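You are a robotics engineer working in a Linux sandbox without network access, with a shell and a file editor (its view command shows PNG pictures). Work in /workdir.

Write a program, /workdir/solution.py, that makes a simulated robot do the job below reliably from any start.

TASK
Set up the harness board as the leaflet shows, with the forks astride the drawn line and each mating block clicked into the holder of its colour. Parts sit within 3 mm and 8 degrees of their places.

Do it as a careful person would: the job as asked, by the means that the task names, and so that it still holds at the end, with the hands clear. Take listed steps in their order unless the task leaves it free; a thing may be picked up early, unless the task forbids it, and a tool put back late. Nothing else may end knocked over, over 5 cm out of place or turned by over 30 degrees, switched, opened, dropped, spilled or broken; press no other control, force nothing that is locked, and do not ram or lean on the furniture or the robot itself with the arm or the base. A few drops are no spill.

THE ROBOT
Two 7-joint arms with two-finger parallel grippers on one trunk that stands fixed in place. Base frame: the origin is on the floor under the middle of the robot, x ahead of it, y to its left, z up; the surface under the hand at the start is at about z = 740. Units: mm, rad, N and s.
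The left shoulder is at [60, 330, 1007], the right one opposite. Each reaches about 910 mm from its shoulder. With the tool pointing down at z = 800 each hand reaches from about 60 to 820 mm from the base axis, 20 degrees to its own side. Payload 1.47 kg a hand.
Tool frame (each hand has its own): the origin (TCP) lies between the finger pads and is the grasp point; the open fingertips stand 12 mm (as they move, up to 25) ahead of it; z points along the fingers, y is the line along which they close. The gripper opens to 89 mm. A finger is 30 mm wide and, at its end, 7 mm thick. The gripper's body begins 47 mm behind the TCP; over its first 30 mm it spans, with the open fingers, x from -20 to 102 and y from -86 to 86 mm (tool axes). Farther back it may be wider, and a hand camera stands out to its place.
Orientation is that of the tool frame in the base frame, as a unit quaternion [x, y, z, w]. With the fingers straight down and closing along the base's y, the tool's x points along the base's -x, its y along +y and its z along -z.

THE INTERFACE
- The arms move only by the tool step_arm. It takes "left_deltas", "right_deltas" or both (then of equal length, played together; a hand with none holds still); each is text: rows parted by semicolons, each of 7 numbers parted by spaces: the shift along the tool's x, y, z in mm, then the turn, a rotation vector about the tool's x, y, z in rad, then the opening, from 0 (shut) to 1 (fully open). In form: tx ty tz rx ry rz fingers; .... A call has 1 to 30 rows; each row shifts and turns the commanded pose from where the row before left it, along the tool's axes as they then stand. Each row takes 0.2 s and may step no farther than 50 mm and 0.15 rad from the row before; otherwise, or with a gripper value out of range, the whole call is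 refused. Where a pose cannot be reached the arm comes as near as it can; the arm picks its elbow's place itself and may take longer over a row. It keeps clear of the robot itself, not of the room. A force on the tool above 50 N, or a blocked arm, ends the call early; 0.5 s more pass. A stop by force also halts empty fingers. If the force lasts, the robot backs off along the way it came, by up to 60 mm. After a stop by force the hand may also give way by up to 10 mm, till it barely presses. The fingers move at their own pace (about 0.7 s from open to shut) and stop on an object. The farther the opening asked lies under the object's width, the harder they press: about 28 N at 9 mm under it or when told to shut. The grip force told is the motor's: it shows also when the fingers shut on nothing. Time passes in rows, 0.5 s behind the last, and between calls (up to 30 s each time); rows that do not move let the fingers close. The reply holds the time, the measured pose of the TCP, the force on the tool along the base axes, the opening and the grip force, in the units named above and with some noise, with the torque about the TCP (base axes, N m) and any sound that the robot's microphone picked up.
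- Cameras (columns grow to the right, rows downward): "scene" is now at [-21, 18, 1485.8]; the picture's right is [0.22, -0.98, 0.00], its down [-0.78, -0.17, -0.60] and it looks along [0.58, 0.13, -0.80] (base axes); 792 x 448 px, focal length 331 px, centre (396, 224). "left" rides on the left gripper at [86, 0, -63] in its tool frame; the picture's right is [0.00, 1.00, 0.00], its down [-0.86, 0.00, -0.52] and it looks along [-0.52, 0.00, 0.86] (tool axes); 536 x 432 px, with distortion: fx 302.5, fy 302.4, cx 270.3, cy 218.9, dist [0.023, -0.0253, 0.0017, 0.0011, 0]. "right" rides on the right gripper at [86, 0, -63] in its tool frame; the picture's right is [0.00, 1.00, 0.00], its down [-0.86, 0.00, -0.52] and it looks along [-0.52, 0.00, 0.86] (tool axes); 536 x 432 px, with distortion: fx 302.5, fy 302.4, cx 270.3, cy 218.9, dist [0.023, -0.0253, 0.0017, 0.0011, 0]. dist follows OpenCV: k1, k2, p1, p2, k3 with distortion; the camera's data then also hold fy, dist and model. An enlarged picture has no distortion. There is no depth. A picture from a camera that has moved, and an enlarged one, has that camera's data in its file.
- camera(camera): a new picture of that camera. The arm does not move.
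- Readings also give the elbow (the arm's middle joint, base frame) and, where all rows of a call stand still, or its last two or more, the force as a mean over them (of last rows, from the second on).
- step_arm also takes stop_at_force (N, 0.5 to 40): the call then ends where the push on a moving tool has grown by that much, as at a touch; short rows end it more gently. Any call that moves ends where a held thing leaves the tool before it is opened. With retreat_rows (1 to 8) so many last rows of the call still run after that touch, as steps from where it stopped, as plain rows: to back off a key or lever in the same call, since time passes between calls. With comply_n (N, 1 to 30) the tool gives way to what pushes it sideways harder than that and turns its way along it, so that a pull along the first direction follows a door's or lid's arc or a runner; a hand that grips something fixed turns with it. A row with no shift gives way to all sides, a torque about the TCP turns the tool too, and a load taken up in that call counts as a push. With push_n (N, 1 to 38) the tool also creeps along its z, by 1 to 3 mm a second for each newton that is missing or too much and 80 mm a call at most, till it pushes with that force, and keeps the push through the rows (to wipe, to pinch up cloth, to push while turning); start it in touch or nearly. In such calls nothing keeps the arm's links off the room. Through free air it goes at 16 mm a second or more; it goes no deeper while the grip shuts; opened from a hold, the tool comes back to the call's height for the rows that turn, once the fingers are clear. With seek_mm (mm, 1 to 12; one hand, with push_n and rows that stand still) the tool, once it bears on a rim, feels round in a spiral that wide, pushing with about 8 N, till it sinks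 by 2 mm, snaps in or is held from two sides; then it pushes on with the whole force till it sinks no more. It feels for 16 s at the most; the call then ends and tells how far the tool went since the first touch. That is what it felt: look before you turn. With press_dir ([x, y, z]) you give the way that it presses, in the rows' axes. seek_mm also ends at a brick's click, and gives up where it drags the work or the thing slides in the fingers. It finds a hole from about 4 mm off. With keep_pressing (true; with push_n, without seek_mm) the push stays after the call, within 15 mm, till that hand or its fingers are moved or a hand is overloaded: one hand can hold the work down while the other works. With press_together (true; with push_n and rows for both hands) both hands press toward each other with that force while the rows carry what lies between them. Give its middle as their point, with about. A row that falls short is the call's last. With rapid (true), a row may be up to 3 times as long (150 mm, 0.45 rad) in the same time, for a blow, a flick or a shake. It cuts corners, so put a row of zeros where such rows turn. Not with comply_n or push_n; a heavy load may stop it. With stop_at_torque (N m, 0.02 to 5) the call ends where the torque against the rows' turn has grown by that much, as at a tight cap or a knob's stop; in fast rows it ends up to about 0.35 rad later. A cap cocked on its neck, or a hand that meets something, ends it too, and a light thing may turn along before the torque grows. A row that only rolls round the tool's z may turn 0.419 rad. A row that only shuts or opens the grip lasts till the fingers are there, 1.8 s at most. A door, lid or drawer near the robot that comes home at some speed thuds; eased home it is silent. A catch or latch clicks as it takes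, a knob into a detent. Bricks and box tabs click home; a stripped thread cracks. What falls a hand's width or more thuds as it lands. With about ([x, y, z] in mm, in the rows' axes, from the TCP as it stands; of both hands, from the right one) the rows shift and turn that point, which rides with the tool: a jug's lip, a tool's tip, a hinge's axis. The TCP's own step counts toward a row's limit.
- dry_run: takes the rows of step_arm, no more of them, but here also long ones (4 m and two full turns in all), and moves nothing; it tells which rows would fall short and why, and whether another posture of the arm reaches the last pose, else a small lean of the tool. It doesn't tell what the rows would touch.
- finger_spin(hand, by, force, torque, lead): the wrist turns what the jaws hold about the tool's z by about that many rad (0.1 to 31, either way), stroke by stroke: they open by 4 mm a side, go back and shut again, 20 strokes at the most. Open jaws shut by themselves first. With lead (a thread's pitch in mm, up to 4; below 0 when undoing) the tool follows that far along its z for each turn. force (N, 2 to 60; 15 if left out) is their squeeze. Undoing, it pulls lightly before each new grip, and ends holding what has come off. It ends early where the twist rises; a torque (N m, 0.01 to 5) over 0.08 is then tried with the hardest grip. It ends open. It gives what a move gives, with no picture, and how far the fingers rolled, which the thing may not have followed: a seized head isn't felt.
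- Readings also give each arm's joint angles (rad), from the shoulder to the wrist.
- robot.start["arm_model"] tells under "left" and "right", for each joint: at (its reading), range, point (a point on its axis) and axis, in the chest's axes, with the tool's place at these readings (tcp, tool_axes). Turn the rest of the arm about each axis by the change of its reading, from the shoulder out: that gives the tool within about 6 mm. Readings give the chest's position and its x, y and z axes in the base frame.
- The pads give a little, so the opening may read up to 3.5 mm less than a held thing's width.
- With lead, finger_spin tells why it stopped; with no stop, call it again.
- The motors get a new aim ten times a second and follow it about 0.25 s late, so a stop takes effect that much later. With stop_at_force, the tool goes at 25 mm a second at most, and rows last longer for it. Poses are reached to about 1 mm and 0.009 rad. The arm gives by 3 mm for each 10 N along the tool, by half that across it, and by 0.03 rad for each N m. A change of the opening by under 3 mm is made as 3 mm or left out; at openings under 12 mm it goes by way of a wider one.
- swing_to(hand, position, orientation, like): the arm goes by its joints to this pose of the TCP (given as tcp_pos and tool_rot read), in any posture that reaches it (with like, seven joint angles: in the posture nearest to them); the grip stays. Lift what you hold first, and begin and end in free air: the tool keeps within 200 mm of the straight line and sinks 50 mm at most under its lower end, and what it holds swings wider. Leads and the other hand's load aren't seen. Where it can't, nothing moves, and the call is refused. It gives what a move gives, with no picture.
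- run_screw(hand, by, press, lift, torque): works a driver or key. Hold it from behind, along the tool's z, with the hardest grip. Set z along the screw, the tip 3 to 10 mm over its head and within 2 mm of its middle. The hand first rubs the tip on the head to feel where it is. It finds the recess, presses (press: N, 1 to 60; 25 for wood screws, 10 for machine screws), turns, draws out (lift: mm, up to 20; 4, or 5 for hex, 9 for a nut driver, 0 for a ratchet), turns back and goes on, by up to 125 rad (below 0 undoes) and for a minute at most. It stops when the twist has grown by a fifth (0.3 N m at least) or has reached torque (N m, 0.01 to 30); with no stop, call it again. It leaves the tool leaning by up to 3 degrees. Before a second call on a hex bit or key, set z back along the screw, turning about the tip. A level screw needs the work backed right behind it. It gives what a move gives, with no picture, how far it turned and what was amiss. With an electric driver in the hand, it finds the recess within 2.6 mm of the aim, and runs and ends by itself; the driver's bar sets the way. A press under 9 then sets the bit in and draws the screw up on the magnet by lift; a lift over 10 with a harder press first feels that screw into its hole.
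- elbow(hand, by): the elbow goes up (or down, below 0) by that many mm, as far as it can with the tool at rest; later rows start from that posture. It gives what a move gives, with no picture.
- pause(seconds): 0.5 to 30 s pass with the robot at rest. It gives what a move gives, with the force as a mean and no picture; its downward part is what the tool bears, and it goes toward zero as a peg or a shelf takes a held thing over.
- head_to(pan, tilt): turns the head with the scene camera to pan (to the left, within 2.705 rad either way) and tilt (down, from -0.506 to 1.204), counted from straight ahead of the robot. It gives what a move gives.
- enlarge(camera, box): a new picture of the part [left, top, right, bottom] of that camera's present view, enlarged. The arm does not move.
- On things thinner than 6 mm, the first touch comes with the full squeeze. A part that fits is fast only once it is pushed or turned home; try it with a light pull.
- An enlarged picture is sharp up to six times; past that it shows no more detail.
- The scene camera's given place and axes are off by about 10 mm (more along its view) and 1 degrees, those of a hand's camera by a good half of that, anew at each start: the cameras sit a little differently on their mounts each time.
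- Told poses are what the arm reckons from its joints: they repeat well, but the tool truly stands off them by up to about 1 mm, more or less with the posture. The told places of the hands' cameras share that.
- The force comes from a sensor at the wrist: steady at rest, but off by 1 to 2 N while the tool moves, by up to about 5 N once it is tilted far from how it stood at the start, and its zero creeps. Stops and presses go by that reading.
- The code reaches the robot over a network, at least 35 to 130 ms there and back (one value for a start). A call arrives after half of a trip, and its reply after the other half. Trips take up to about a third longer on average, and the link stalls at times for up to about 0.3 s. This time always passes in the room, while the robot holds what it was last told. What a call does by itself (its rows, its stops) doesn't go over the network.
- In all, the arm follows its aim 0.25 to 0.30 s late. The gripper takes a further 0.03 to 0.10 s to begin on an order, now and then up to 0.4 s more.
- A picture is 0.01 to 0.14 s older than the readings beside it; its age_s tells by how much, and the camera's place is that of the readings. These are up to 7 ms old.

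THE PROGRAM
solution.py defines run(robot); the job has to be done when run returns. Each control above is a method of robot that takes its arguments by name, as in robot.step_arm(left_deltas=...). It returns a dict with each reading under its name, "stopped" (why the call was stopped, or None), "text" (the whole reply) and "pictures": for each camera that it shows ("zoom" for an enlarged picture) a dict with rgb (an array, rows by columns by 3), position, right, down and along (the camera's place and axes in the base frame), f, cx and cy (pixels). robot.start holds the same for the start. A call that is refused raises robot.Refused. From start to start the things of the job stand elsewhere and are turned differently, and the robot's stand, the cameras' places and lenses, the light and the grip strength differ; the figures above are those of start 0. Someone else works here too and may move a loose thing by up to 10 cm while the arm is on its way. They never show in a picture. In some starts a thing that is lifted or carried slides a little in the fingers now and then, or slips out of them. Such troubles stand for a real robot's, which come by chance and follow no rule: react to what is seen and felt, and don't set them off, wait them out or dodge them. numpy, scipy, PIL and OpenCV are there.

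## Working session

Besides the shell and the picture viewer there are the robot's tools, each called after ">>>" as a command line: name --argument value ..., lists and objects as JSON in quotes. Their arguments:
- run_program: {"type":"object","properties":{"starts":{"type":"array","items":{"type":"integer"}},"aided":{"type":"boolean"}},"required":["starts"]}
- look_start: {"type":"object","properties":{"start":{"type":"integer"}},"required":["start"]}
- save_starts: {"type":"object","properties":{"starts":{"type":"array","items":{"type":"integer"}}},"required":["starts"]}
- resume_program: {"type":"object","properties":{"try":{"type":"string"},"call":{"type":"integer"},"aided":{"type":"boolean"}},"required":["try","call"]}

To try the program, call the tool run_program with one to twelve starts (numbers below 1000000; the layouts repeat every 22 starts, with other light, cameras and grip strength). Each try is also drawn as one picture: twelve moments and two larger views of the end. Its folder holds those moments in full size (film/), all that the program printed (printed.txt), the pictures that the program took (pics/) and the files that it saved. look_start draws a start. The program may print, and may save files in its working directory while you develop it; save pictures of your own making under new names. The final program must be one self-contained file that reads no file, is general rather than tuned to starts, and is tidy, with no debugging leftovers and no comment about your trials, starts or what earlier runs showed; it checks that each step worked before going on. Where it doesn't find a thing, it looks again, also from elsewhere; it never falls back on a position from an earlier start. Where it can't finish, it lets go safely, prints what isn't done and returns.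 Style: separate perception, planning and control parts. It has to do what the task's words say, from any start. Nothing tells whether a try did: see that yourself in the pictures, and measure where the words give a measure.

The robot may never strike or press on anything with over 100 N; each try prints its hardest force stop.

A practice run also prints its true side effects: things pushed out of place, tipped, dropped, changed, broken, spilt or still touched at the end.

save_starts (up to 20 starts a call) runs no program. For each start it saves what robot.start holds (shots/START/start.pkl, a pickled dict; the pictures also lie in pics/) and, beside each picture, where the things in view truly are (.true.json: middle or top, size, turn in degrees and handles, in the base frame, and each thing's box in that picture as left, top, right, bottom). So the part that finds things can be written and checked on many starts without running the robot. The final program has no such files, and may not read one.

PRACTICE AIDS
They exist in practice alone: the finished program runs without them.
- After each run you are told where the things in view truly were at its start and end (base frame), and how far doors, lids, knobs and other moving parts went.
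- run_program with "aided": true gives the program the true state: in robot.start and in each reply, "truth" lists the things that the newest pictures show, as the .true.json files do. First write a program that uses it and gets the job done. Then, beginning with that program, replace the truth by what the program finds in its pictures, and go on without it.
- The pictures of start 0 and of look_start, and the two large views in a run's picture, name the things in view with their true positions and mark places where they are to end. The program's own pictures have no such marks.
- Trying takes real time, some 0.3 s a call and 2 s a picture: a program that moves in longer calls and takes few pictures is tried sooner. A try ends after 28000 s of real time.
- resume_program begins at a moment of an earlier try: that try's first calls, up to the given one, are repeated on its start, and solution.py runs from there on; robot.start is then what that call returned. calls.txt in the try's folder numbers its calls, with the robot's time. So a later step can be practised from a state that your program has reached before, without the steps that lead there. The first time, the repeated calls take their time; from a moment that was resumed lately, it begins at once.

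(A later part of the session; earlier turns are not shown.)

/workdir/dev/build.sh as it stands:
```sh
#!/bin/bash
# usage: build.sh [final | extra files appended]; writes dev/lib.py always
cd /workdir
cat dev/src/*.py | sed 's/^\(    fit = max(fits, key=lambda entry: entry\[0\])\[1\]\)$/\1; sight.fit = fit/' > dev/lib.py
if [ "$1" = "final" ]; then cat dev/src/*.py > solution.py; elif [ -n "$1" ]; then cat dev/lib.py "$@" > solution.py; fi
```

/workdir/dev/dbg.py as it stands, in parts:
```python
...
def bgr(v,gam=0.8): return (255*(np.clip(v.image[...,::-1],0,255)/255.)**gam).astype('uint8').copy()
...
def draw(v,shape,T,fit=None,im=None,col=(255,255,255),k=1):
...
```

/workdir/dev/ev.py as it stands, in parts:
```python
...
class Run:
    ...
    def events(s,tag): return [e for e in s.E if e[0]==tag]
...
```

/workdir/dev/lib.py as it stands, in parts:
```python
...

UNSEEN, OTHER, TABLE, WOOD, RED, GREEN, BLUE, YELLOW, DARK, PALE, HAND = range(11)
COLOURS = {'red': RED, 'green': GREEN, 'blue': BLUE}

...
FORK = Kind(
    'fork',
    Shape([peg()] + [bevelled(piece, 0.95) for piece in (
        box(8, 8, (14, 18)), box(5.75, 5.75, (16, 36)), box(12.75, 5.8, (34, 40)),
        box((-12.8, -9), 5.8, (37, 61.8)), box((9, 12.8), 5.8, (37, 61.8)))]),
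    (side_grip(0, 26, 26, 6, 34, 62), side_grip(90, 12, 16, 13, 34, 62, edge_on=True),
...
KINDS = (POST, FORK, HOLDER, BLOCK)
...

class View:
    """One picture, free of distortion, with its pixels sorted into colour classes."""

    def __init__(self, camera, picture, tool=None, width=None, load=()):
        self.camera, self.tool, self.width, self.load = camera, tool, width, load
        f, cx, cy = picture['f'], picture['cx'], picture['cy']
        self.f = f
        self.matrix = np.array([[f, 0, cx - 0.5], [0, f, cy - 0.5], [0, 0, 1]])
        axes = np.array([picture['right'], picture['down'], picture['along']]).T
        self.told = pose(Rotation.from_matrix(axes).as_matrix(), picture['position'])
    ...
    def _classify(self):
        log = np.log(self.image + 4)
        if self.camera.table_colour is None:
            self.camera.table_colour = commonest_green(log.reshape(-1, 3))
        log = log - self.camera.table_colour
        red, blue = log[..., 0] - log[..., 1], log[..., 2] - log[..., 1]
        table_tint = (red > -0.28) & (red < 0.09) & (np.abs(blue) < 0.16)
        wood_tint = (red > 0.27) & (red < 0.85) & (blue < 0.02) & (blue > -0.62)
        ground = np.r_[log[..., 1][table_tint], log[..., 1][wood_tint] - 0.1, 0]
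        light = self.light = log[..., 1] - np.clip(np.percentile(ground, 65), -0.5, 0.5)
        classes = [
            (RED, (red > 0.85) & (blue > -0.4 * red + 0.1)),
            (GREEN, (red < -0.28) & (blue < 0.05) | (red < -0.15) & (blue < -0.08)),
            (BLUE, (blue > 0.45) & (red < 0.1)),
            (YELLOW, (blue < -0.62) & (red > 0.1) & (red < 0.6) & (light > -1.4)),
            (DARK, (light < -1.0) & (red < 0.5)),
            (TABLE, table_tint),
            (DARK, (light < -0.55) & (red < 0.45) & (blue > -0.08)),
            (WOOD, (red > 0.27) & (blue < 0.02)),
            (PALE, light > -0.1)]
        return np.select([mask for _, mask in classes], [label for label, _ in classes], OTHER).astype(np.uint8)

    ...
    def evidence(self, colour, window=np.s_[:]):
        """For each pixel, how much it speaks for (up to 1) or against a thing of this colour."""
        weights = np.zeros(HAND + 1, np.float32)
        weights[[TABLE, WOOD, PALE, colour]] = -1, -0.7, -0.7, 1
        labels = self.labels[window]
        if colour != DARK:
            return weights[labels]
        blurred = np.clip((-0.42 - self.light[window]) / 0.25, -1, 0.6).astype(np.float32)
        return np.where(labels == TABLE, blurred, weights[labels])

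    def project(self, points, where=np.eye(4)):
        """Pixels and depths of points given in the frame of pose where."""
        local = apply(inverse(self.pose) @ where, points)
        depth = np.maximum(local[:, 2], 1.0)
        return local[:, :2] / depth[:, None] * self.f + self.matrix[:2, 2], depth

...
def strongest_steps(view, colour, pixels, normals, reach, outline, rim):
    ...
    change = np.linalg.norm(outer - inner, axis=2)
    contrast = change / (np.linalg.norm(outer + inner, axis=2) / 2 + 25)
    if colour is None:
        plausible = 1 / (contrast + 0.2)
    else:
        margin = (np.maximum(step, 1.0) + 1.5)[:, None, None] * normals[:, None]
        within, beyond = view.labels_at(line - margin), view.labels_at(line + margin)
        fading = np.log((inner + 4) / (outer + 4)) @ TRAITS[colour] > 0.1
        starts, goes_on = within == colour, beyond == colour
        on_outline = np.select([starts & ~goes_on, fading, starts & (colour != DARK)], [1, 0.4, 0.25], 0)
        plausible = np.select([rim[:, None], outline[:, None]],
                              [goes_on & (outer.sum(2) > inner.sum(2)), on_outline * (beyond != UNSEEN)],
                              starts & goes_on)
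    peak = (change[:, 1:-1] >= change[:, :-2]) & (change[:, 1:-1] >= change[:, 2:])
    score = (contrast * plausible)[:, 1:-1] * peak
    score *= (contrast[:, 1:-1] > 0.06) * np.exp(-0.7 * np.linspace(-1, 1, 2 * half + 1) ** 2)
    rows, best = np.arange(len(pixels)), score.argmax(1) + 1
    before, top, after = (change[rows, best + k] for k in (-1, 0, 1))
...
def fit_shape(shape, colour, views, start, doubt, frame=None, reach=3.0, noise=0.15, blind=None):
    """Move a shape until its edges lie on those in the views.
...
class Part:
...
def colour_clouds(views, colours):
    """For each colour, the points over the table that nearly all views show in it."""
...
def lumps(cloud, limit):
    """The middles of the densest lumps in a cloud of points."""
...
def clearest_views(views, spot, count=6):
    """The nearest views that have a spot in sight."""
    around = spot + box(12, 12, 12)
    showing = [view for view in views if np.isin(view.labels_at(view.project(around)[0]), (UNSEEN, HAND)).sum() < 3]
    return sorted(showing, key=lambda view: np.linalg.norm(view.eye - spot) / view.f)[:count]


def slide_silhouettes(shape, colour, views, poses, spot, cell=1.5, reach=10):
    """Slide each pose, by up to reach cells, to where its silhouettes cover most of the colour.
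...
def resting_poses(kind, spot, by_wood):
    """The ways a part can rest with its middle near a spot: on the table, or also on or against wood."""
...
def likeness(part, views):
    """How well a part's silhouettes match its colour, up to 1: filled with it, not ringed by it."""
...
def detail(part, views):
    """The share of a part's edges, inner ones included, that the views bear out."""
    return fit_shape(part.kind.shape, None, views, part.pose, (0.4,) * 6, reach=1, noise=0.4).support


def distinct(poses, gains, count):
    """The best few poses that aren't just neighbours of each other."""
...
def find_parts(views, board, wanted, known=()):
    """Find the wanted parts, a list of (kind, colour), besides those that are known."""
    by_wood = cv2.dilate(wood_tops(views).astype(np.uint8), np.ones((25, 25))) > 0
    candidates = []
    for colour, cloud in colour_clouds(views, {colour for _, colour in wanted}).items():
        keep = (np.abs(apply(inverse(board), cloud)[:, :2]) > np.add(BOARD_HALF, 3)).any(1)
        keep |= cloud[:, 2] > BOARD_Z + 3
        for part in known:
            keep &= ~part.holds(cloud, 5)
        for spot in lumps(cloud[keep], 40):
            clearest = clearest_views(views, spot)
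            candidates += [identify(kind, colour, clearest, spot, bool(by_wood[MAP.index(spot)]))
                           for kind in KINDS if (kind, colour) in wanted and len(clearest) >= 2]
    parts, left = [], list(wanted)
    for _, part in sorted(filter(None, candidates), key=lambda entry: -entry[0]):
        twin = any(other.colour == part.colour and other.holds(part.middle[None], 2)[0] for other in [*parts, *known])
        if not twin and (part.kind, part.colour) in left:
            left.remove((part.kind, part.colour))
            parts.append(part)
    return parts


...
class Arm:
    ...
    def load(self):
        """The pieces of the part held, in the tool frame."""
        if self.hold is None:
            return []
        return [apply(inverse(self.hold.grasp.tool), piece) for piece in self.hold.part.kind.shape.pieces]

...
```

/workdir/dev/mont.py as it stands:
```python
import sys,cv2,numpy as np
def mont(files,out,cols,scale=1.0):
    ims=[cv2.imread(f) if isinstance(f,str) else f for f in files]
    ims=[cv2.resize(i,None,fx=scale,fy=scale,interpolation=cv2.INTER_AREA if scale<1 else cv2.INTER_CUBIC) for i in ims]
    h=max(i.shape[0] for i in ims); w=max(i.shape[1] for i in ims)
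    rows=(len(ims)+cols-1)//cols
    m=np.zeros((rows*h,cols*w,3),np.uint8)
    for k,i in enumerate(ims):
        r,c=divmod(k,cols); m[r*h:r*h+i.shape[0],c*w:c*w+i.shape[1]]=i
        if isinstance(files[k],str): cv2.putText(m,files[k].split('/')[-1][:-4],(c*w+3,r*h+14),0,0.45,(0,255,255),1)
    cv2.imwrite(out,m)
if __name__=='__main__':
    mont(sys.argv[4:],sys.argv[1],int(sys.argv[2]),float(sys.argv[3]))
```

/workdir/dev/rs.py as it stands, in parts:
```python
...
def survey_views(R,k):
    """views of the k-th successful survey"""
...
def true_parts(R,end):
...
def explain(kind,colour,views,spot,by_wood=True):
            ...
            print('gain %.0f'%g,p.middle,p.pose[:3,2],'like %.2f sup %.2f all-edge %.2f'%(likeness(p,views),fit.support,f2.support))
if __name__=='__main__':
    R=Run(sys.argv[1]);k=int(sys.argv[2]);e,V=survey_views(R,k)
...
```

View /workdir/dev/a.png

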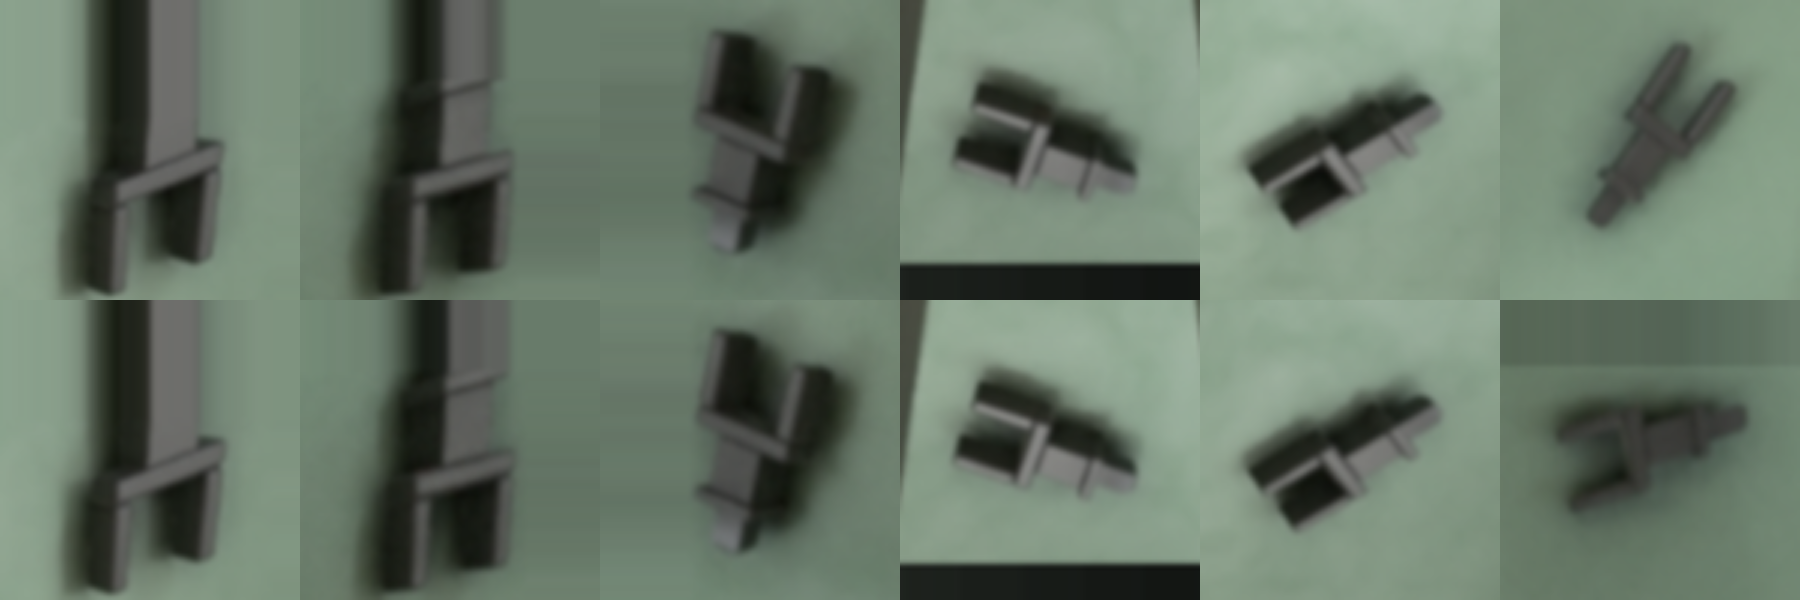

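```bash
cd /workdir/dev && export OMP_NUM_THREADS=1 OPENBLAS_NUM_THREADS=1; cat dbg.py | head -40; cat > t47.py <<'E'
from rs import *
R=Run('034_start212'); spot0=np.array([388,96,747.])
PAL=np.array([(0,0,0),(128,128,128),(90,160,90),(60,120,190),(0,0,255),(0,255,0),(255,0,0),(0,255,255),(40,0,60),(255,255,255),(255,0,255)],np.uint8)
ims=[]
for k in (1,):
    e,V=survey_views(R,k)
    cloud=colour_clouds(V,{DARK})[DARK]
    sp=min(lumps(cloud,40),key=lambda s:np.linalg.norm(s[:2]-spot0[:2]))
    explain(FORK,DARK,V,sp,False)
    cv=clearest_views(V,sp)
    poses=resting_poses(FORK,sp,False);poses,gains=slide_silhouettes(FORK.shape,DARK,cv,poses,sp)
    st=distinct(poses,gains,3)[0]
    fit=fit_shape(FORK.shape,DARK,cv,st,(4,4,.1,.1,.1,10),reach=4,noise=0.4);p=Part(FORK,DARK,fit.pose)
    print([round(likeness(p,[v]),2) for v in cv])
    for row in range(2):
      for v in cv:
        c=v.project(spot0[None])[0][0]; h=50
        im=draw(v,FORK.shape,p.pose,im=bgr(v)) if row==0 else PAL[v.labels]
        im=cv2.copyMakeBorder(im,60,60,60,60,cv2.BORDER_CONSTANT); x,y=(c+60).astype(int)
        ims.append(cv2.resize(im[y-h:y+h,x-h:x+h],(300,300),interpolation=cv2.INTER_NEAREST))
mont(ims,'/workdir/dev/a.png',6,1)
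E
python t47.py
```

```text
import sys,pickle,json,time,glob
sys.path.insert(0,'/workdir/dev')
from lib import *
from mont import mont
np.set_printoptions(precision=2,suppress=True,linewidth=170)
PAL=np.array([[0,0,0],[128,0,128],[60,110,70],[60,120,190],[0,0,255],[0,255,0],[255,60,0],[0,255,255],[60,60,60],[230,230,230],[255,255,0]],np.uint8)
def bgr(v,gam=0.8): return (255*(np.clip(v.image[...,::-1],0,255)/255.)**gam).astype('uint8').copy()
def lab(v): return PAL[v.labels]
def draw(v,shape,T,fit=None,im=None,col=(255,255,255),k=1):
    if im is None: im=cv2.resize(bgr(v),None,fx=k,fy=k,interpolation=cv2.INTER_CUBIC)
    eye=apply(inverse(T),v.eye[None])[0];s=eye-shape.points
    fa,fb=(shape.face_a*s).sum(1)>0,(shape.face_b*s).sum(1)>0
    c=(fa!=fb)|(fa&fb&(shape.sharp|shape.rim));P=shape.points[c]
    px,d=v.project(P,T);ok=(shape.first_hit(eye,P+0.2*shape.outward[c])>1-1/d)|shape.rim[c]
    for u in px[ok]:
        u=np.rint((u+.5)*k-.5).astype(int)
        if 0<=u[0]<im.shape[1] and 0<=u[1]<im.shape[0]: cv2.circle(im,tuple(int(a) for a in u),1,col,-1)
    if fit is not None:
        for e in fit.edges:
            if e.view is v:
                px,_=v.project(e.points,T);m=e.misses(T)*e.scale
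                for u,n,mm,o in zip(px,e.normals,m,e.outline):
                    w=np.rint((u+n*mm+.5)*k-.5).astype(int);cv2.circle(im,tuple(int(a) for a in w),1,(255,0,255) if o else (255,200,0),-1)
    return im
def vec(T): return np.r_[T[:3,3],Rotation.from_matrix(T[:3,:3]).as_rotvec(degrees=True)]
def yaw_of(T): return np.degrees(np.arctan2(T[1,0],T[0,0]))
def load_rec(d):
    L=pickle.load(open(d+'/rec.pkl','rb'))
    for n,kw,r in L:
        if isinstance(r,dict) and r.get('pictures'):
            for p in r['pictures'].values(): p['rgb']=cv2.imdecode(np.frombuffer(p['rgb'],np.uint8),1)
    return L
gain 657 [391.9   94.31 747.35] [ 0.48  0.87 -0.05] like 0.71 sup 0.50 all-edge 0.59
gain 581 [394.02  91.64 751.61] [0.66 0.71 0.24] like 0.58 sup 0.37 all-edge 0.48
[np.float64(0.72), np.float64(0.66), np.float64(0.68), np.float64(0.79), np.float64(0.84), np.float64(0.52)]
```

View /workdir/dev/a.png

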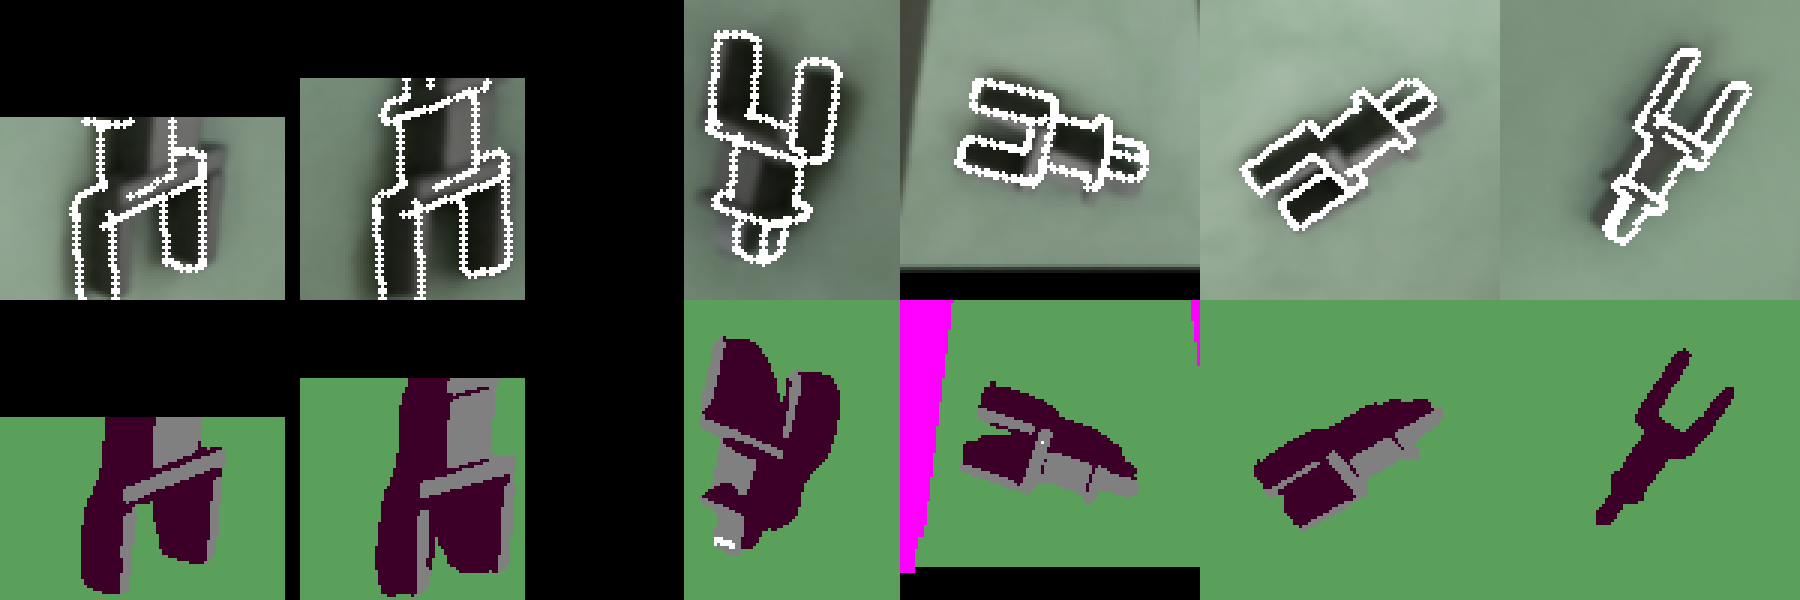

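```bash
cd /workdir/dev && nproc; free -g | head -2; ls -d ../runs/*/ | while read d; do [ -f $d/ev.pkl ] && echo "$(basename $d) $(grep -c SURVEY $d/log.txt)"; done | awk '{n+=$2; r[substr($1,1,3)]+=$2} END{for(k in r) printf "%s:%d ",k,r[k]; print n}'; export OMP_NUM_THREADS=1 OPENBLAS_NUM_THREADS=1; cat > t48.py <<'E'
from rs import *
R=Run('034_start212'); spot0=np.array([388,96,747.])
for k in (1,2,3):
    e,V=survey_views(R,k)
    cloud=colour_clouds(V,{DARK})[DARK]
    sp=min(lumps(cloud,40),key=lambda s:np.linalg.norm(s[:2]-spot0[:2]))
    cv=clearest_views(V,sp)
    poses=resting_poses(FORK,sp,False);poses,gains=slide_silhouettes(FORK.shape,DARK,cv,poses,sp)
    d=(4,4,.1,.1,.1,10)
    for st in distinct(poses,gains,3)[:1]:
        f1=fit_shape(FORK.shape,DARK,cv,st,d,reach=4,noise=0.4)
        for tag,W in (('start',st),('col',f1.pose),('free',fit_shape(FORK.shape,None,cv,f1.pose,d,reach=4,noise=0.4).pose),('free0',fit_shape(FORK.shape,None,cv,st,d,reach=4,noise=0.4).pose),('free6',fit_shape(FORK.shape,None,cv,f1.pose,d,reach=6,noise=0.4).pose)):
            p=Part(FORK,DARK,W)
            print(k,tag,p.middle,W[:3,2],'%.2f %.2f %.2f'%(likeness(p,cv),fit_shape(FORK.shape,DARK,cv,W,(0.4,)*6,reach=1,noise=0.4).support,detail(p,cv)))
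E
python t48.py
```

```text
2
               total        used        free      shared  buff/cache   available
Mem:               3           0           3           0           0           3
020:17 030:28 031:20 023:34 033:5 024:36 034:21 025:0 016:7 026:6 017:6 027:1 028:21 029:8 210
1 start [390.9   94.29 747.36] [ 0.5   0.87 -0.05] 0.72 0.52 0.59
1 col [391.9   94.31 747.35] [ 0.48  0.87 -0.05] 0.71 0.53 0.59
1 free [391.67  93.57 747.33] [ 0.48  0.88 -0.05] 0.70 0.53 0.59
1 free0 [391.08  93.92 747.35] [ 0.5   0.87 -0.05] 0.71 0.54 0.59
1 free6 [391.62  93.55 747.34] [ 0.48  0.88 -0.05] 0.70 0.54 0.58
2 start [391.94  93.32 747.36] [ 0.5   0.87 -0.05] 0.69 0.49 0.58
2 col [392.74  93.01 747.36] [ 0.51  0.86 -0.05] 0.66 0.53 0.60
2 free [392.45  92.7  747.35] [ 0.53  0.84 -0.05] 0.64 0.52 0.62
2 free0 [392.07  93.09 747.36] [ 0.53  0.85 -0.05] 0.68 0.51 0.60
2 free6 [392.36  92.77 747.36] [ 0.53  0.85 -0.05] 0.65 0.51 0.60
3 start [391.66  93.61 747.36] [ 0.5   0.87 -0.05] 0.71 0.45 0.53
3 col [392.07  93.4  747.35] [ 0.5   0.87 -0.05] 0.70 0.46 0.54
3 free [391.63  92.87 747.36] [ 0.52  0.86 -0.05] 0.71 0.45 0.56
3 free0 [391.52  92.92 747.37] [ 0.52  0.85 -0.05] 0.71 0.46 0.55
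3 free6 [391.84  92.76 747.36] [ 0.52  0.86 -0.05] 0.69 0.47 0.54
```

```bash
cd /workdir/dev && export OMP_NUM_THREADS=1 OPENBLAS_NUM_THREADS=1; cat > t49.py <<'E'
from rs import *
R=Run('034_start212'); spot0=np.array([388,96,747.])
e,V=survey_views(R,1)
for v in clearest_views(V,spot0):
    c=v.project(spot0[None])[0][0].astype(int); w=np.s_[max(c[1]-45,0):c[1]+45,max(c[0]-45,0):c[0]+45]
    log=np.log(v.image+4)-v.camera.table_colour; red,blue=log[...,0]-log[...,1],log[...,2]-log[...,1]
    for L,nm in ((OTHER,'other'),(DARK,'dark'),(TABLE,'table')):
        m=v.labels[w]==L
        if m.sum(): print(v.camera.name,nm,m.sum(),*[np.percentile(a[w][m],(5,50,95)) for a in (red,blue,v.light)])
ims=[]
for v in V[:12]:
    log=np.log(v.image+4)-v.camera.table_colour; red,blue=log[...,0]-log[...,1],log[...,2]-log[...,1]
    im=lab(v); im[(v.labels==OTHER)&(blue>0.0)&(red>0.09)&(red<0.45)]=(255,0,255)
    ims+= [bgr(v),im]
mont(ims,'/workdir/dev/a.png',6,0.55)
E
python t49.py
```

```text
right other 576 [0.11 0.19 0.2 ] [0.1  0.17 0.18] [-0.53 -0.41 -0.33]
right dark 1384 [0.02 0.08 0.19] [-0.14 -0.04  0.16] [-1.86 -1.44 -0.61]
right table 3080 [0.01 0.02 0.06] [-0.01  0.03  0.06] [-0.74  0.02  0.14]
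left other 808 [0.12 0.19 0.2 ] [0.1  0.15 0.17] [-0.53 -0.31 -0.23]
left dark 1706 [0.01 0.08 0.2 ] [-0.16 -0.07  0.13] [-1.83 -1.43 -0.65]
left table 2316 [0.   0.02 0.06] [-0.07  0.02  0.05] [-0.83 -0.01  0.15]
left other 529 [0.1  0.17 0.19] [0.1  0.16 0.2 ] [-0.53 -0.47 -0.17]
left dark 1683 [0.01 0.1  0.2 ] [-0.17 -0.05  0.16] [-1.83 -1.36 -0.6 ]
left table 3801 [0.   0.03 0.06] [-0.04  0.03  0.06] [-0.72 -0.02  0.11]
right other 513 [0.11 0.18 0.19] [0.11 0.17 0.18] [-0.51 -0.25 -0.15]
right dark 849 [0.   0.08 0.19] [-0.11 -0.02  0.15] [-1.85 -1.45 -0.64]
right table 5634 [0.01 0.02 0.06] [0.03 0.04 0.06] [-0.39  0.07  0.18]
right other 424 [0.1  0.18 0.19] [0.1  0.16 0.18] [-0.52 -0.33 -0.23]
right dark 963 [0.01 0.08 0.18] [-0.08 -0.02  0.15] [-2.15 -1.56 -0.66]
right table 6713 [0.01 0.02 0.05] [0.02 0.04 0.06] [-0.26  0.02  0.14]
right dark 733 [0.1  0.17 0.2 ] [0.07 0.13 0.15] [-1.01 -0.87 -0.75]
right table 7367 [-0.02 -0.01  0.03] [0.   0.01 0.05] [-0.58 -0.01  0.1 ]
```

View /workdir/dev/a.png

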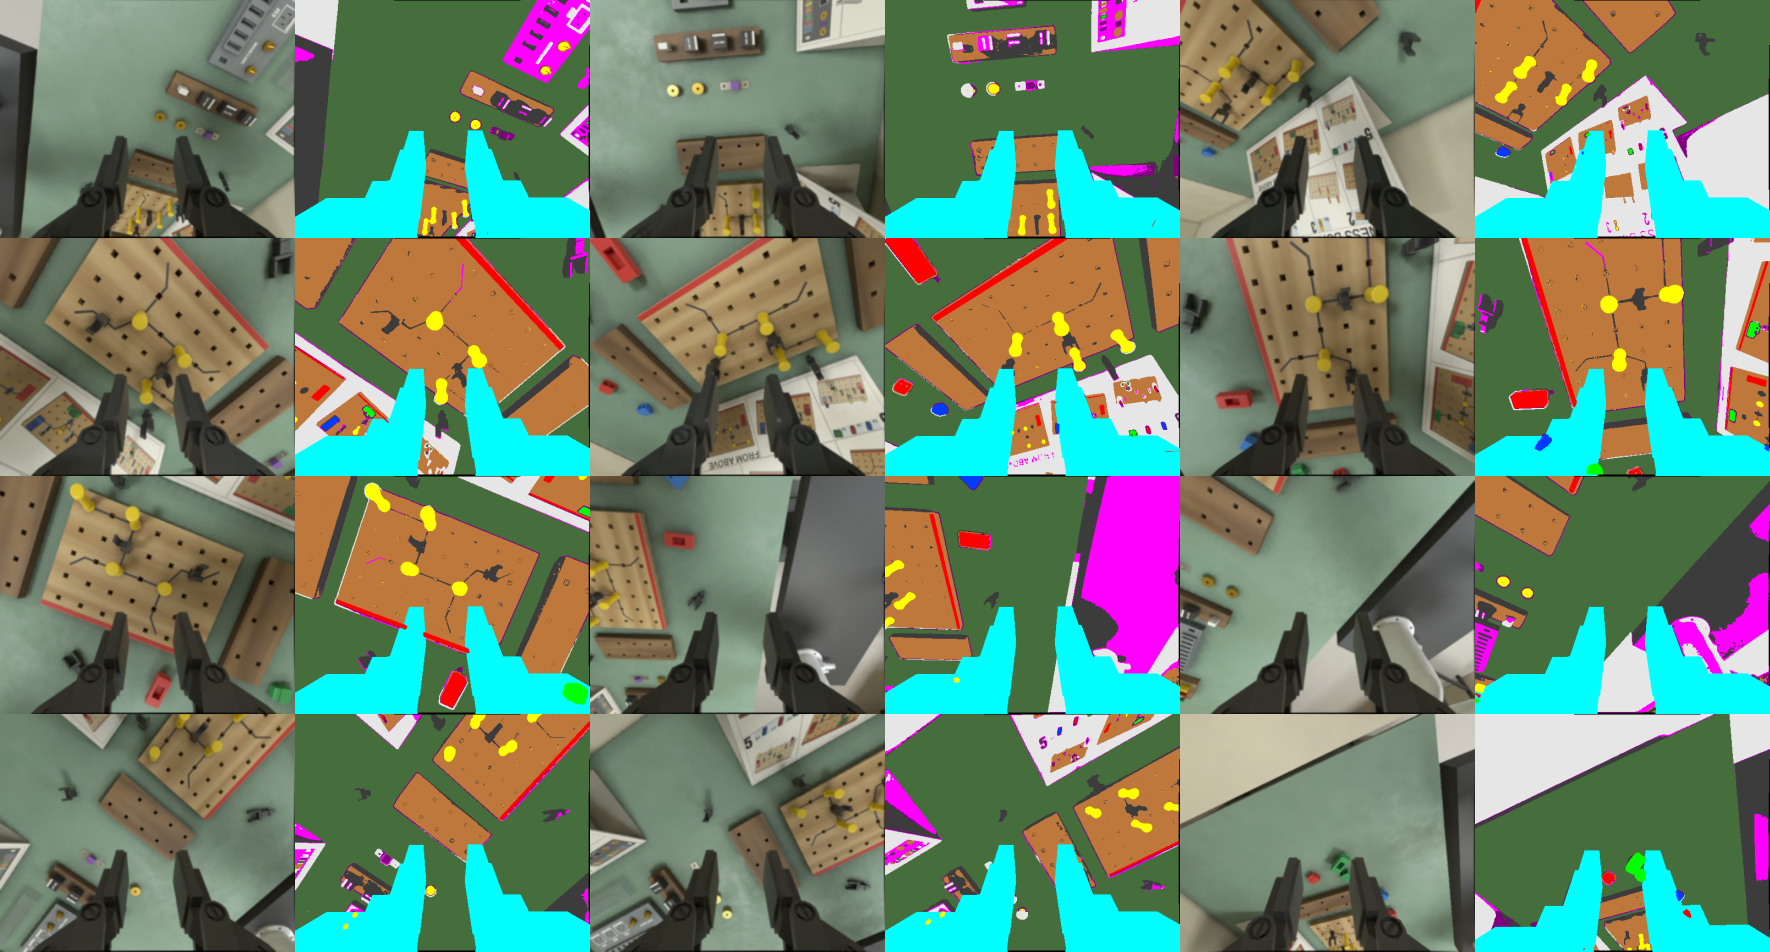

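```bash
cd /workdir/dev && export OMP_NUM_THREADS=1 OPENBLAS_NUM_THREADS=1; grep -n "OTHER\|PALE\|DARK" src/*.py | cut -c1-170; ./build.sh; cp lib.py lib0.py; python - <<'E'
def sub(p,a,b):
    s=open(p).read(); assert s.count(a)==1,(a,s.count(a)); open(p,'w').write(s.replace(a,b))
sub('src/10_models.py',"UNSEEN, OTHER, TABLE, WOOD, RED, GREEN, BLUE, YELLOW, DARK, PALE, HAND = range(11)\n",
"UNSEEN, OTHER, TABLE, WOOD, RED, GREEN, BLUE, YELLOW, DARK, GREY, PALE, HAND = range(12)\n")
sub('src/20_vision.py',"""            (PALE, light > -0.1)]
""","""            (PALE, light > -0.1),
            (GREY, (red > 0.09) & (red < 0.45) & (blue > 0))]
""")
sub('src/20_vision.py',"""        weights[[TABLE, WOOD, PALE, colour]] = -1, -0.7, -0.7, 1
""","""        weights[[TABLE, WOOD, PALE]] = -1, -0.7, -0.7
        weights[shades(colour)] = 1
""")
sub('src/20_vision.py',"""        starts, goes_on = within == colour, beyond == colour
""","""        starts, goes_on = np.isin(within, shades(colour)), np.isin(beyond, shades(colour))
""")
sub('src/20_vision.py',"""class View:
""",'''def shades(colour):
    """The classes in which a thing of this colour shows: black shines grey where the light strikes it."""
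    return [DARK, GREY] if colour == DARK else [colour]


class View:
''')
sub('dbg.py',"[60,60,60],[230,230,230]","[60,60,60],[140,140,140],[230,230,230]")
E
./build.sh; python t48.py | grep -v free
```

```text
src/10_models.py:11:UNSEEN, OTHER, TABLE, WOOD, RED, GREEN, BLUE, YELLOW, DARK, PALE, HAND = range(11)
src/10_models.py:127:            [seat(FORK, DARK, *place) for place in forks],
src/20_vision.py:73:            (DARK, (light < -1.0) & (red < 0.5)),
src/20_vision.py:75:            (DARK, (light < -0.55) & (red < 0.45) & (blue > -0.08)),
src/20_vision.py:77:            (PALE, light > -0.1)]
src/20_vision.py:78:        return np.select([mask for _, mask in classes], [label for label, _ in classes], OTHER).astype(np.uint8)
src/20_vision.py:92:        weights[[TABLE, WOOD, PALE, colour]] = -1, -0.7, -0.7, 1
src/20_vision.py:94:        if colour != DARK:
src/20_vision.py:228:          DARK: (-0.3, -0.4, -0.3), WOOD: (1, -1, 0)}
src/20_vision.py:251:        on_outline = np.select([starts & ~goes_on, fading, starts & (colour != DARK)], [1, 0.4, 0.25], 0)
src/22_board.py:33:    wood = np.isin(labels, (WOOD, RED, GREEN, BLUE, YELLOW, DARK)).astype(np.float32) - (labels == TABLE)
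src/24_parts.py:47:        against = ((flat == TABLE) | (flat == WOOD) | (flat == PALE)).sum(0, dtype=np.uint8)
src/24_parts.py:174:    return (score, part) if score > (0.61 if colour == DARK else 0.5) else None
src/26_map.py:59:    counts = np.array([(labels == label).sum(0) for label in range(OTHER, HAND)])
1 start [389.4   95.79 747.36] [ 0.5   0.87 -0.05] 0.68 0.46 0.53
1 col [387.89  96.33 747.33] [ 0.58  0.81 -0.05] 0.68 0.57 0.67
2 start [390.44  94.82 747.36] [ 0.5   0.87 -0.05] 0.62 0.45 0.58
2 col [388.88  95.44 747.38] [ 0.56  0.83 -0.05] 0.65 0.53 0.67
3 start [390.16  93.61 747.36] [ 0.5   0.87 -0.05] 0.60 0.42 0.56
3 col [388.51  94.92 747.4 ] [ 0.56  0.82 -0.05] 0.66 0.57 0.72
```

```bash
cd /workdir/dev && export OMP_NUM_THREADS=1 OPENBLAS_NUM_THREADS=1; cat src/26_map.py; cat > t50.py <<'E'
import sys,importlib,types,re,glob,pickle
variant=sys.argv[1]
src=open(f'/workdir/dev/{variant}.py').read().replace("return (score, part) if score > (0.61 if colour == DARK else 0.5) else None","return (score, part)").replace("    parts, left = [], list(wanted)\n","    return [c for c in candidates if c]\n")
m=types.ModuleType('lib'); sys.modules['lib']=m; exec(compile(src,'lib','exec'),m.__dict__)
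from rs import *
def job(a):
    try:
        R=Run(a[0]); e=R.events('bench')[a[1]]
        P=[Part(KINDS[k],c,W,s) for k,c,W,s in e[3]]
        if sum(p.kind is FORK and p.seat is not None for p in P)==5: return None
        e,V=survey_views(R,a[1]); seated=[p for p in P if p.seat]
        C=find_parts(V,e[2],[(FORK,DARK)],seated)
        T=[np.array(c) for (k,_,c) in true_parts(R,e[1]) if k is FORK]
        return a,[(s,p.pose,p.middle,likeness(p,cv:=clearest_views(V,p.middle)),detail(p,cv)) for s,p in C],[(p.middle,p.pose,p.seat) for p in P if p.kind is FORK],T
    except Exception as ex: return a,repr(ex)
if __name__=='__main__':
    from multiprocessing import Pool
    jobs=[]
    for d in sorted(glob.glob('/workdir/runs/0[23]*')):
        try: jobs+=[(d.split('/')[-1],k) for k in range(min(4,open(d+'/log.txt').read().count('SURVEY')))]
        except FileNotFoundError: pass
    with Pool(2) as P: out=[r for r in P.imap(job,jobs) if r]
    pickle.dump(out,open(f'/workdir/dev/cand_{variant}.pkl','wb')); print(len(out))
E
cp lib.py lib1.py; (time python t50.py lib1; time python t50.py lib0) > t50.out 2>&1 &
sleep 560; cat t50.out
```

```text
# ======================================================================
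# Perception: what else stands on the bench
# ======================================================================

CEILING = 1100.0
WOOD_TOP = BOARD_Z
TALLEST_PART = 810.0
LEAFLET_LEAN = 25.0


def grown(mask, size):
    """The cells of the map within size mm of those in the mask."""
    return cv2.distanceTransform((~mask).astype(np.uint8), cv2.DIST_L2, 5) * MAP.cell <= size


def footprint(corners):
    return fill_hulls(MAP.size, [MAP.pixels(corners)]) > 0


def open_table(view):
    """The pixels that see through to the table; specks of its colour in a print don't count."""
    table = cv2.morphologyEx((view.labels == TABLE).astype(np.uint8), cv2.MORPH_OPEN, np.ones((2, 2)))
    _, regions, stats, _ = cv2.connectedComponentsWithStats(table)
    return ((stats[:, cv2.CC_STAT_AREA] > 120)[regions] & (regions > 0)).astype(np.uint8)


def open_wood(view):
    """The pixels of the board and the racks: wood with table around it, unlike that in a print."""
    wood = np.isin(view.labels, (WOOD, RED)).astype(np.uint8)
    count, regions = cv2.connectedComponents(cv2.morphologyEx(wood, cv2.MORPH_CLOSE, np.ones((5, 5))))
    ring = (cv2.dilate(regions.astype(np.float32), np.ones((7, 7))).astype(int) * (regions == 0)).ravel()
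    on_table = np.bincount(ring, open_table(view).ravel(), count) > 0.3 * np.bincount(ring, minlength=count)
    return (on_table[regions] & (regions > 0)).astype(np.uint8)


def carve(views, sights):
    """An upper bound on heights: space that a view sees through, at the pixels of its sight, is empty."""
    heights = np.full(MAP.size, CEILING, np.float32)
    for z in np.r_[np.arange(TABLE_Z, 810, 5), np.arange(815, CEILING, 20)]:
        empty = np.any([view.on_plane(sight, MAP, z) for view, sight in zip(views, sights)], axis=0)
        heights[empty & (heights > z)] = z
    heights = cv2.medianBlur(heights, 3)
    on_table = table_top(views)
    far_edge = MAP.size[0] - on_table[::-1].argmax(0)
    heights[~on_table & (np.arange(MAP.size[0])[:, None] < far_edge - 10)] = TABLE_Z + 10
    return heights


def rough_heights(views):
    """Heights to stay above before the small things on the bench are known."""
    return np.maximum(carve(views, [open_table(view) | open_wood(view) for view in views]), TALLEST_PART)


def agreement(views, points):
    """The share of pairs of views that give a point the same colour class."""
    labels = np.array([view.labels_at(view.project(points)[0]) for view in views])
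    counts = np.array([(labels == label).sum(0) for label in range(OTHER, HAND)])
    seen = counts.sum(0)
    return (counts * (counts - 1)).sum() / max((seen * (seen - 1)).sum(), 1)


def leaflets(views, heights):
    """For each leaflet that stands facing the robot, the cells under it and its height over them."""
    rows, columns = np.indices(MAP.size)
    inland = ~grown(~table_top(views), 40)
    count, regions = cv2.connectedComponents(((heights > TABLE_Z) & inland).astype(np.uint8))
    for card in (regions == region for region in range(1, count)):
        if (heights[card] == CEILING).sum() < 2000:
            continue
        across = np.flatnonzero(card.any(0))
        front = card.argmax(0)[across]
        on_foot = np.abs(front - np.median(front)) < 15
        for limit in (6, 3):
            skew, offset = np.polyfit(across[on_foot], front[on_foot], 1)
            on_foot = np.abs(front - skew * across - offset) < limit
            if on_foot.sum() < 30:
                break
        else:
            behind = rows - skew * columns - offset
            sideways = columns + skew * behind
            under = (behind > -3) & (sideways > across[on_foot][0] - 2) & (sideways < across[on_foot][-1] + 2)
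            face = TABLE_Z + np.maximum(behind, 0) * MAP.cell / np.tan(np.radians(LEAFLET_LEAN))
            low = np.nonzero(under & (behind > 0) & (face < 900))
            if agreement(views, np.c_[MAP.place(*low), face[low]][::5]) > 0.7:
                yield under, np.minimum(face * 1.05 - 0.05 * TABLE_Z + 6, CEILING)


def map_heights(views, board, parts, rough):
    """How high things other than the board and the parts stand, and where the racks are.

    The rough map from the head's camera fills in what the hands' cameras leave open.
    """
    heights = carve(views, [open_table(view) for view in views])
    for part in parts:
        heights[grown(footprint(part.corners), 6)] = TABLE_Z
    heights = cv2.morphologyEx(heights, cv2.MORPH_OPEN, np.ones((3, 3)))
    by_board = grown(footprint(apply(board, BOARD.corners)), 10)
    racks = wood_tops(views) & ~by_board & ~grown(heights > 900, 10)
    for part in parts:
        racks[footprint(part.corners)] &= part.corners[:, 2].min() > TABLE_Z + 3
    racks = cv2.morphologyEx(racks.astype(np.uint8), cv2.MORPH_OPEN, np.ones((5, 5))) > 0
    heights = np.where(grown(racks, 6), np.minimum(heights, WOOD_TOP), heights)
    heights[by_board] = TABLE_Z
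    heights[racks] = WOOD_TOP
    cards = list(leaflets(views, heights))
    heights = np.minimum(heights, cv2.dilate(rough, np.ones((31, 31))))
    for under, face in cards:
        heights[under] = face[under]
    return heights, racks
115

real	5m44.933s
user	11m10.373s
sys	0m4.707s
```

```bash
cd /workdir/dev && sleep 120; cat t50.out; cat > t51.py <<'E'
import pickle,sys,numpy as np
np.set_printoptions(precision=1,suppress=True)
for v in sys.argv[1:]:
    D=pickle.load(open(f'cand_{v}.pkl','rb')); tr=[];fa=[];errs=[]
    for r in D:
        if len(r)==2: print(r); continue
        a,C,P,T=r
        refs=T if T else [m for m,W,s in P]
        if a[0]=='034_start212' and a[1]>0: refs=refs+[np.array([388,96,747.])]
        seated=[m for m,W,s in P if s]
        for c in refs:
            if c[2]>815 or any(np.linalg.norm(c-m)<6 for m in seated): continue
            near=[x for x in C if np.linalg.norm(x[2]-c)<20]
            b=max(near,key=lambda x:x[0],default=None)
            tr.append((b[0] if b else 0,a,c,b and np.linalg.norm(b[2]-c),b and b[3:]))
            if b and T: errs.append(np.linalg.norm(b[2]-c))
        for x in C:
            if all(np.linalg.norm(x[2]-c)>25 for c in refs): fa.append((x[0],a,x[2],x[3:]))
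    tr.sort(key=lambda x:x[0]); fa.sort(key=lambda x:-x[0])
    print(v,len(tr),'true pct',np.percentile([x[0] for x in tr],(1,5,25,50))*100,'err',np.mean(errs).round(2),np.sort(errs)[-4:])
    for x in tr[:9]: print('  T %.2f'%x[0],x[1],x[2],x[3] and round(x[3],1),x[4] and np.array(x[4])*100)
    for x in fa[:9]: print('  F %.2f'%x[0],x[1],x[2],np.array(x[3])*100)
    print('  moved',[(x[1],x[2],round(x[3],1)) for x in tr if x[3] and x[3]>4])
E
python t51.py lib0 lib1
```

```text
115

real	5m44.933s
user	11m10.373s
sys	0m4.707sTraceback (most recent call last):
  File "/workdir/dev/t51.py", line 4, in <module>
    D=pickle.load(open(f'cand_{v}.pkl','rb')); tr=[];fa=[];errs=[]
                  ~~~~^^^^^^^^^^^^^^^^^^^^^^
FileNotFoundError: [Errno 2] No such file or directory: 'cand_lib0.pkl'
```

```bash
cd /workdir/dev && for i in $(seq 50); do [ -f cand_lib0.pkl ] && break; sleep 10; done; cat t50.out; ps aux | grep t50 | head -5; python t51.py lib1 lib0
```

```text
115

real	5m44.933s
user	11m10.373s
sys	0m4.707s
115

real	6m36.114s
user	12m49.869s
sys	0m4.238s
agent    11254  0.0  0.0   4320  2616 ?        S    17:45   0:00 grep t50
lib1 509 true pct [74.8 79.7 87.8 92.7] err 0.79 [2.  2.1 2.8 4.1]
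  T 0.61 ('034_start212', 2) [388.  96. 747.] 1.1 [64.6 67. ]
  T 0.63 ('034_start212', 1) [388.  96. 747.] 0.5 [67.9 66.8]
  T 0.64 ('034_start212', 3) [388.  96. 747.] 1.3 [71.8 67.5]
  T 0.69 ('031_start121', 0) [883.1 143.  770.9] 0.0 [46.7 79.3]
  T 0.70 ('024_start55', 0) [884. 144. 771.] 0.4 [57.8 79.4]
  T 0.75 ('033_start206', 0) [583.3 335.8 751.6] 0.0 [74.5 78.9]
  T 0.76 ('028_start67', 0) [516.  62. 747.] 0.7 [81.9 77.7]
  T 0.76 ('028_start69', 1) [309. -55. 771.] 0.3 [85.3 71.1]
  T 0.77 ('028_start75', 2) [559. 327. 771.] 1.3 [86.  71.9]
  F 0.59 ('023_start45', 1) [ 619.3 -248.2  746.2] [40.2 59.2]
  F 0.58 ('020_start8', 1) [640.  541.1 751.6] [56.1 59.7]
  F 0.54 ('030_start105', 1) [910.5 558.3 751.6] [58.3 52.2]
  F 0.54 ('031_start111', 0) [ 573.4 -246.9  748.9] [35.2 53.1]
  F 0.54 ('034_start212', 1) [616.3 612.  751.6] [54.3 53.7]
  F 0.52 ('028_start66', 0) [558.3 275.1 755.9] [65.2 48.1]
  F 0.52 ('030_start110', 1) [613.2 -97.9 748. ] [64.7 51.5]
  F 0.50 ('030_start110', 0) [557.1 276.8 753.3] [50.9 43.1]
  F 0.50 ('023_start53', 0) [ 565.7 -359.2  751.6] [30.  50.8]
  moved [(('028_start75', 2), array([659., 344., 771.]), np.float64(4.1))]
lib0 509 true pct [74.2 79.2 87.8 92.2] err 0.79 [2.  2.1 2.7 4.2]
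  T 0.57 ('034_start212', 3) [388.  96. 747.] 4.8 [69.7 53.5]
  T 0.59 ('034_start212', 2) [388.  96. 747.] 5.6 [65.8 60.3]
  T 0.60 ('034_start212', 1) [388.  96. 747.] 4.3 [70.7 58.7]
  T 0.70 ('028_start71', 1) [401. 300. 747.] 0.6 [47.  87.6]
  T 0.74 ('033_start206', 0) [583.3 335.8 751.6] 0.0 [72.1 79.2]
  T 0.74 ('024_start55', 0) [884. 144. 771.] 0.4 [69.9 79.1]
  T 0.75 ('028_start67', 0) [516.  62. 747.] 0.7 [79.8 77.4]
  T 0.75 ('031_start121', 0) [883.1 143.  770.9] 0.0 [65.7 79.3]
  T 0.76 ('028_start69', 1) [309. -55. 771.] 0.3 [85.1 71.1]
  F 0.60 ('020_start8', 1) [640.1 538.8 751.6] [65.6 59. ]
  F 0.58 ('023_start45', 1) [ 619.7 -248.3  745.9] [39.  58.8]
  F 0.54 ('031_start111', 0) [ 573.  -246.9  749. ] [34.2 53.3]
  F 0.52 ('028_start66', 0) [558.3 275.1 755.9] [65.3 48.1]
  F 0.52 ('023_start47', 0) [559.5 630.9 751.6] [43.6 66.8]
  F 0.52 ('030_start110', 1) [613.2 -97.9 748. ] [64.7 51.5]
  F 0.50 ('030_start103', 0) [558.3 614.2 747.4] [32.3 46.1]
  F 0.49 ('034_start218', 3) [565.  615.  747.4] [53.  48.1]
  F 0.49 ('029_start75', 0) [550.1 619.8 751.6] [34. 65.]
  moved [(('034_start212', 3), array([388.,  96., 747.]), np.float64(4.8)), (('034_start212', 2), array([388.,  96., 747.]), np.float64(5.6)), (('034_start212', 1), array([388.,  96., 747.]), np.float64(4.3)), (('028_start75', 2), array([659., 344., 771.]), np.float64(4.2))]
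```

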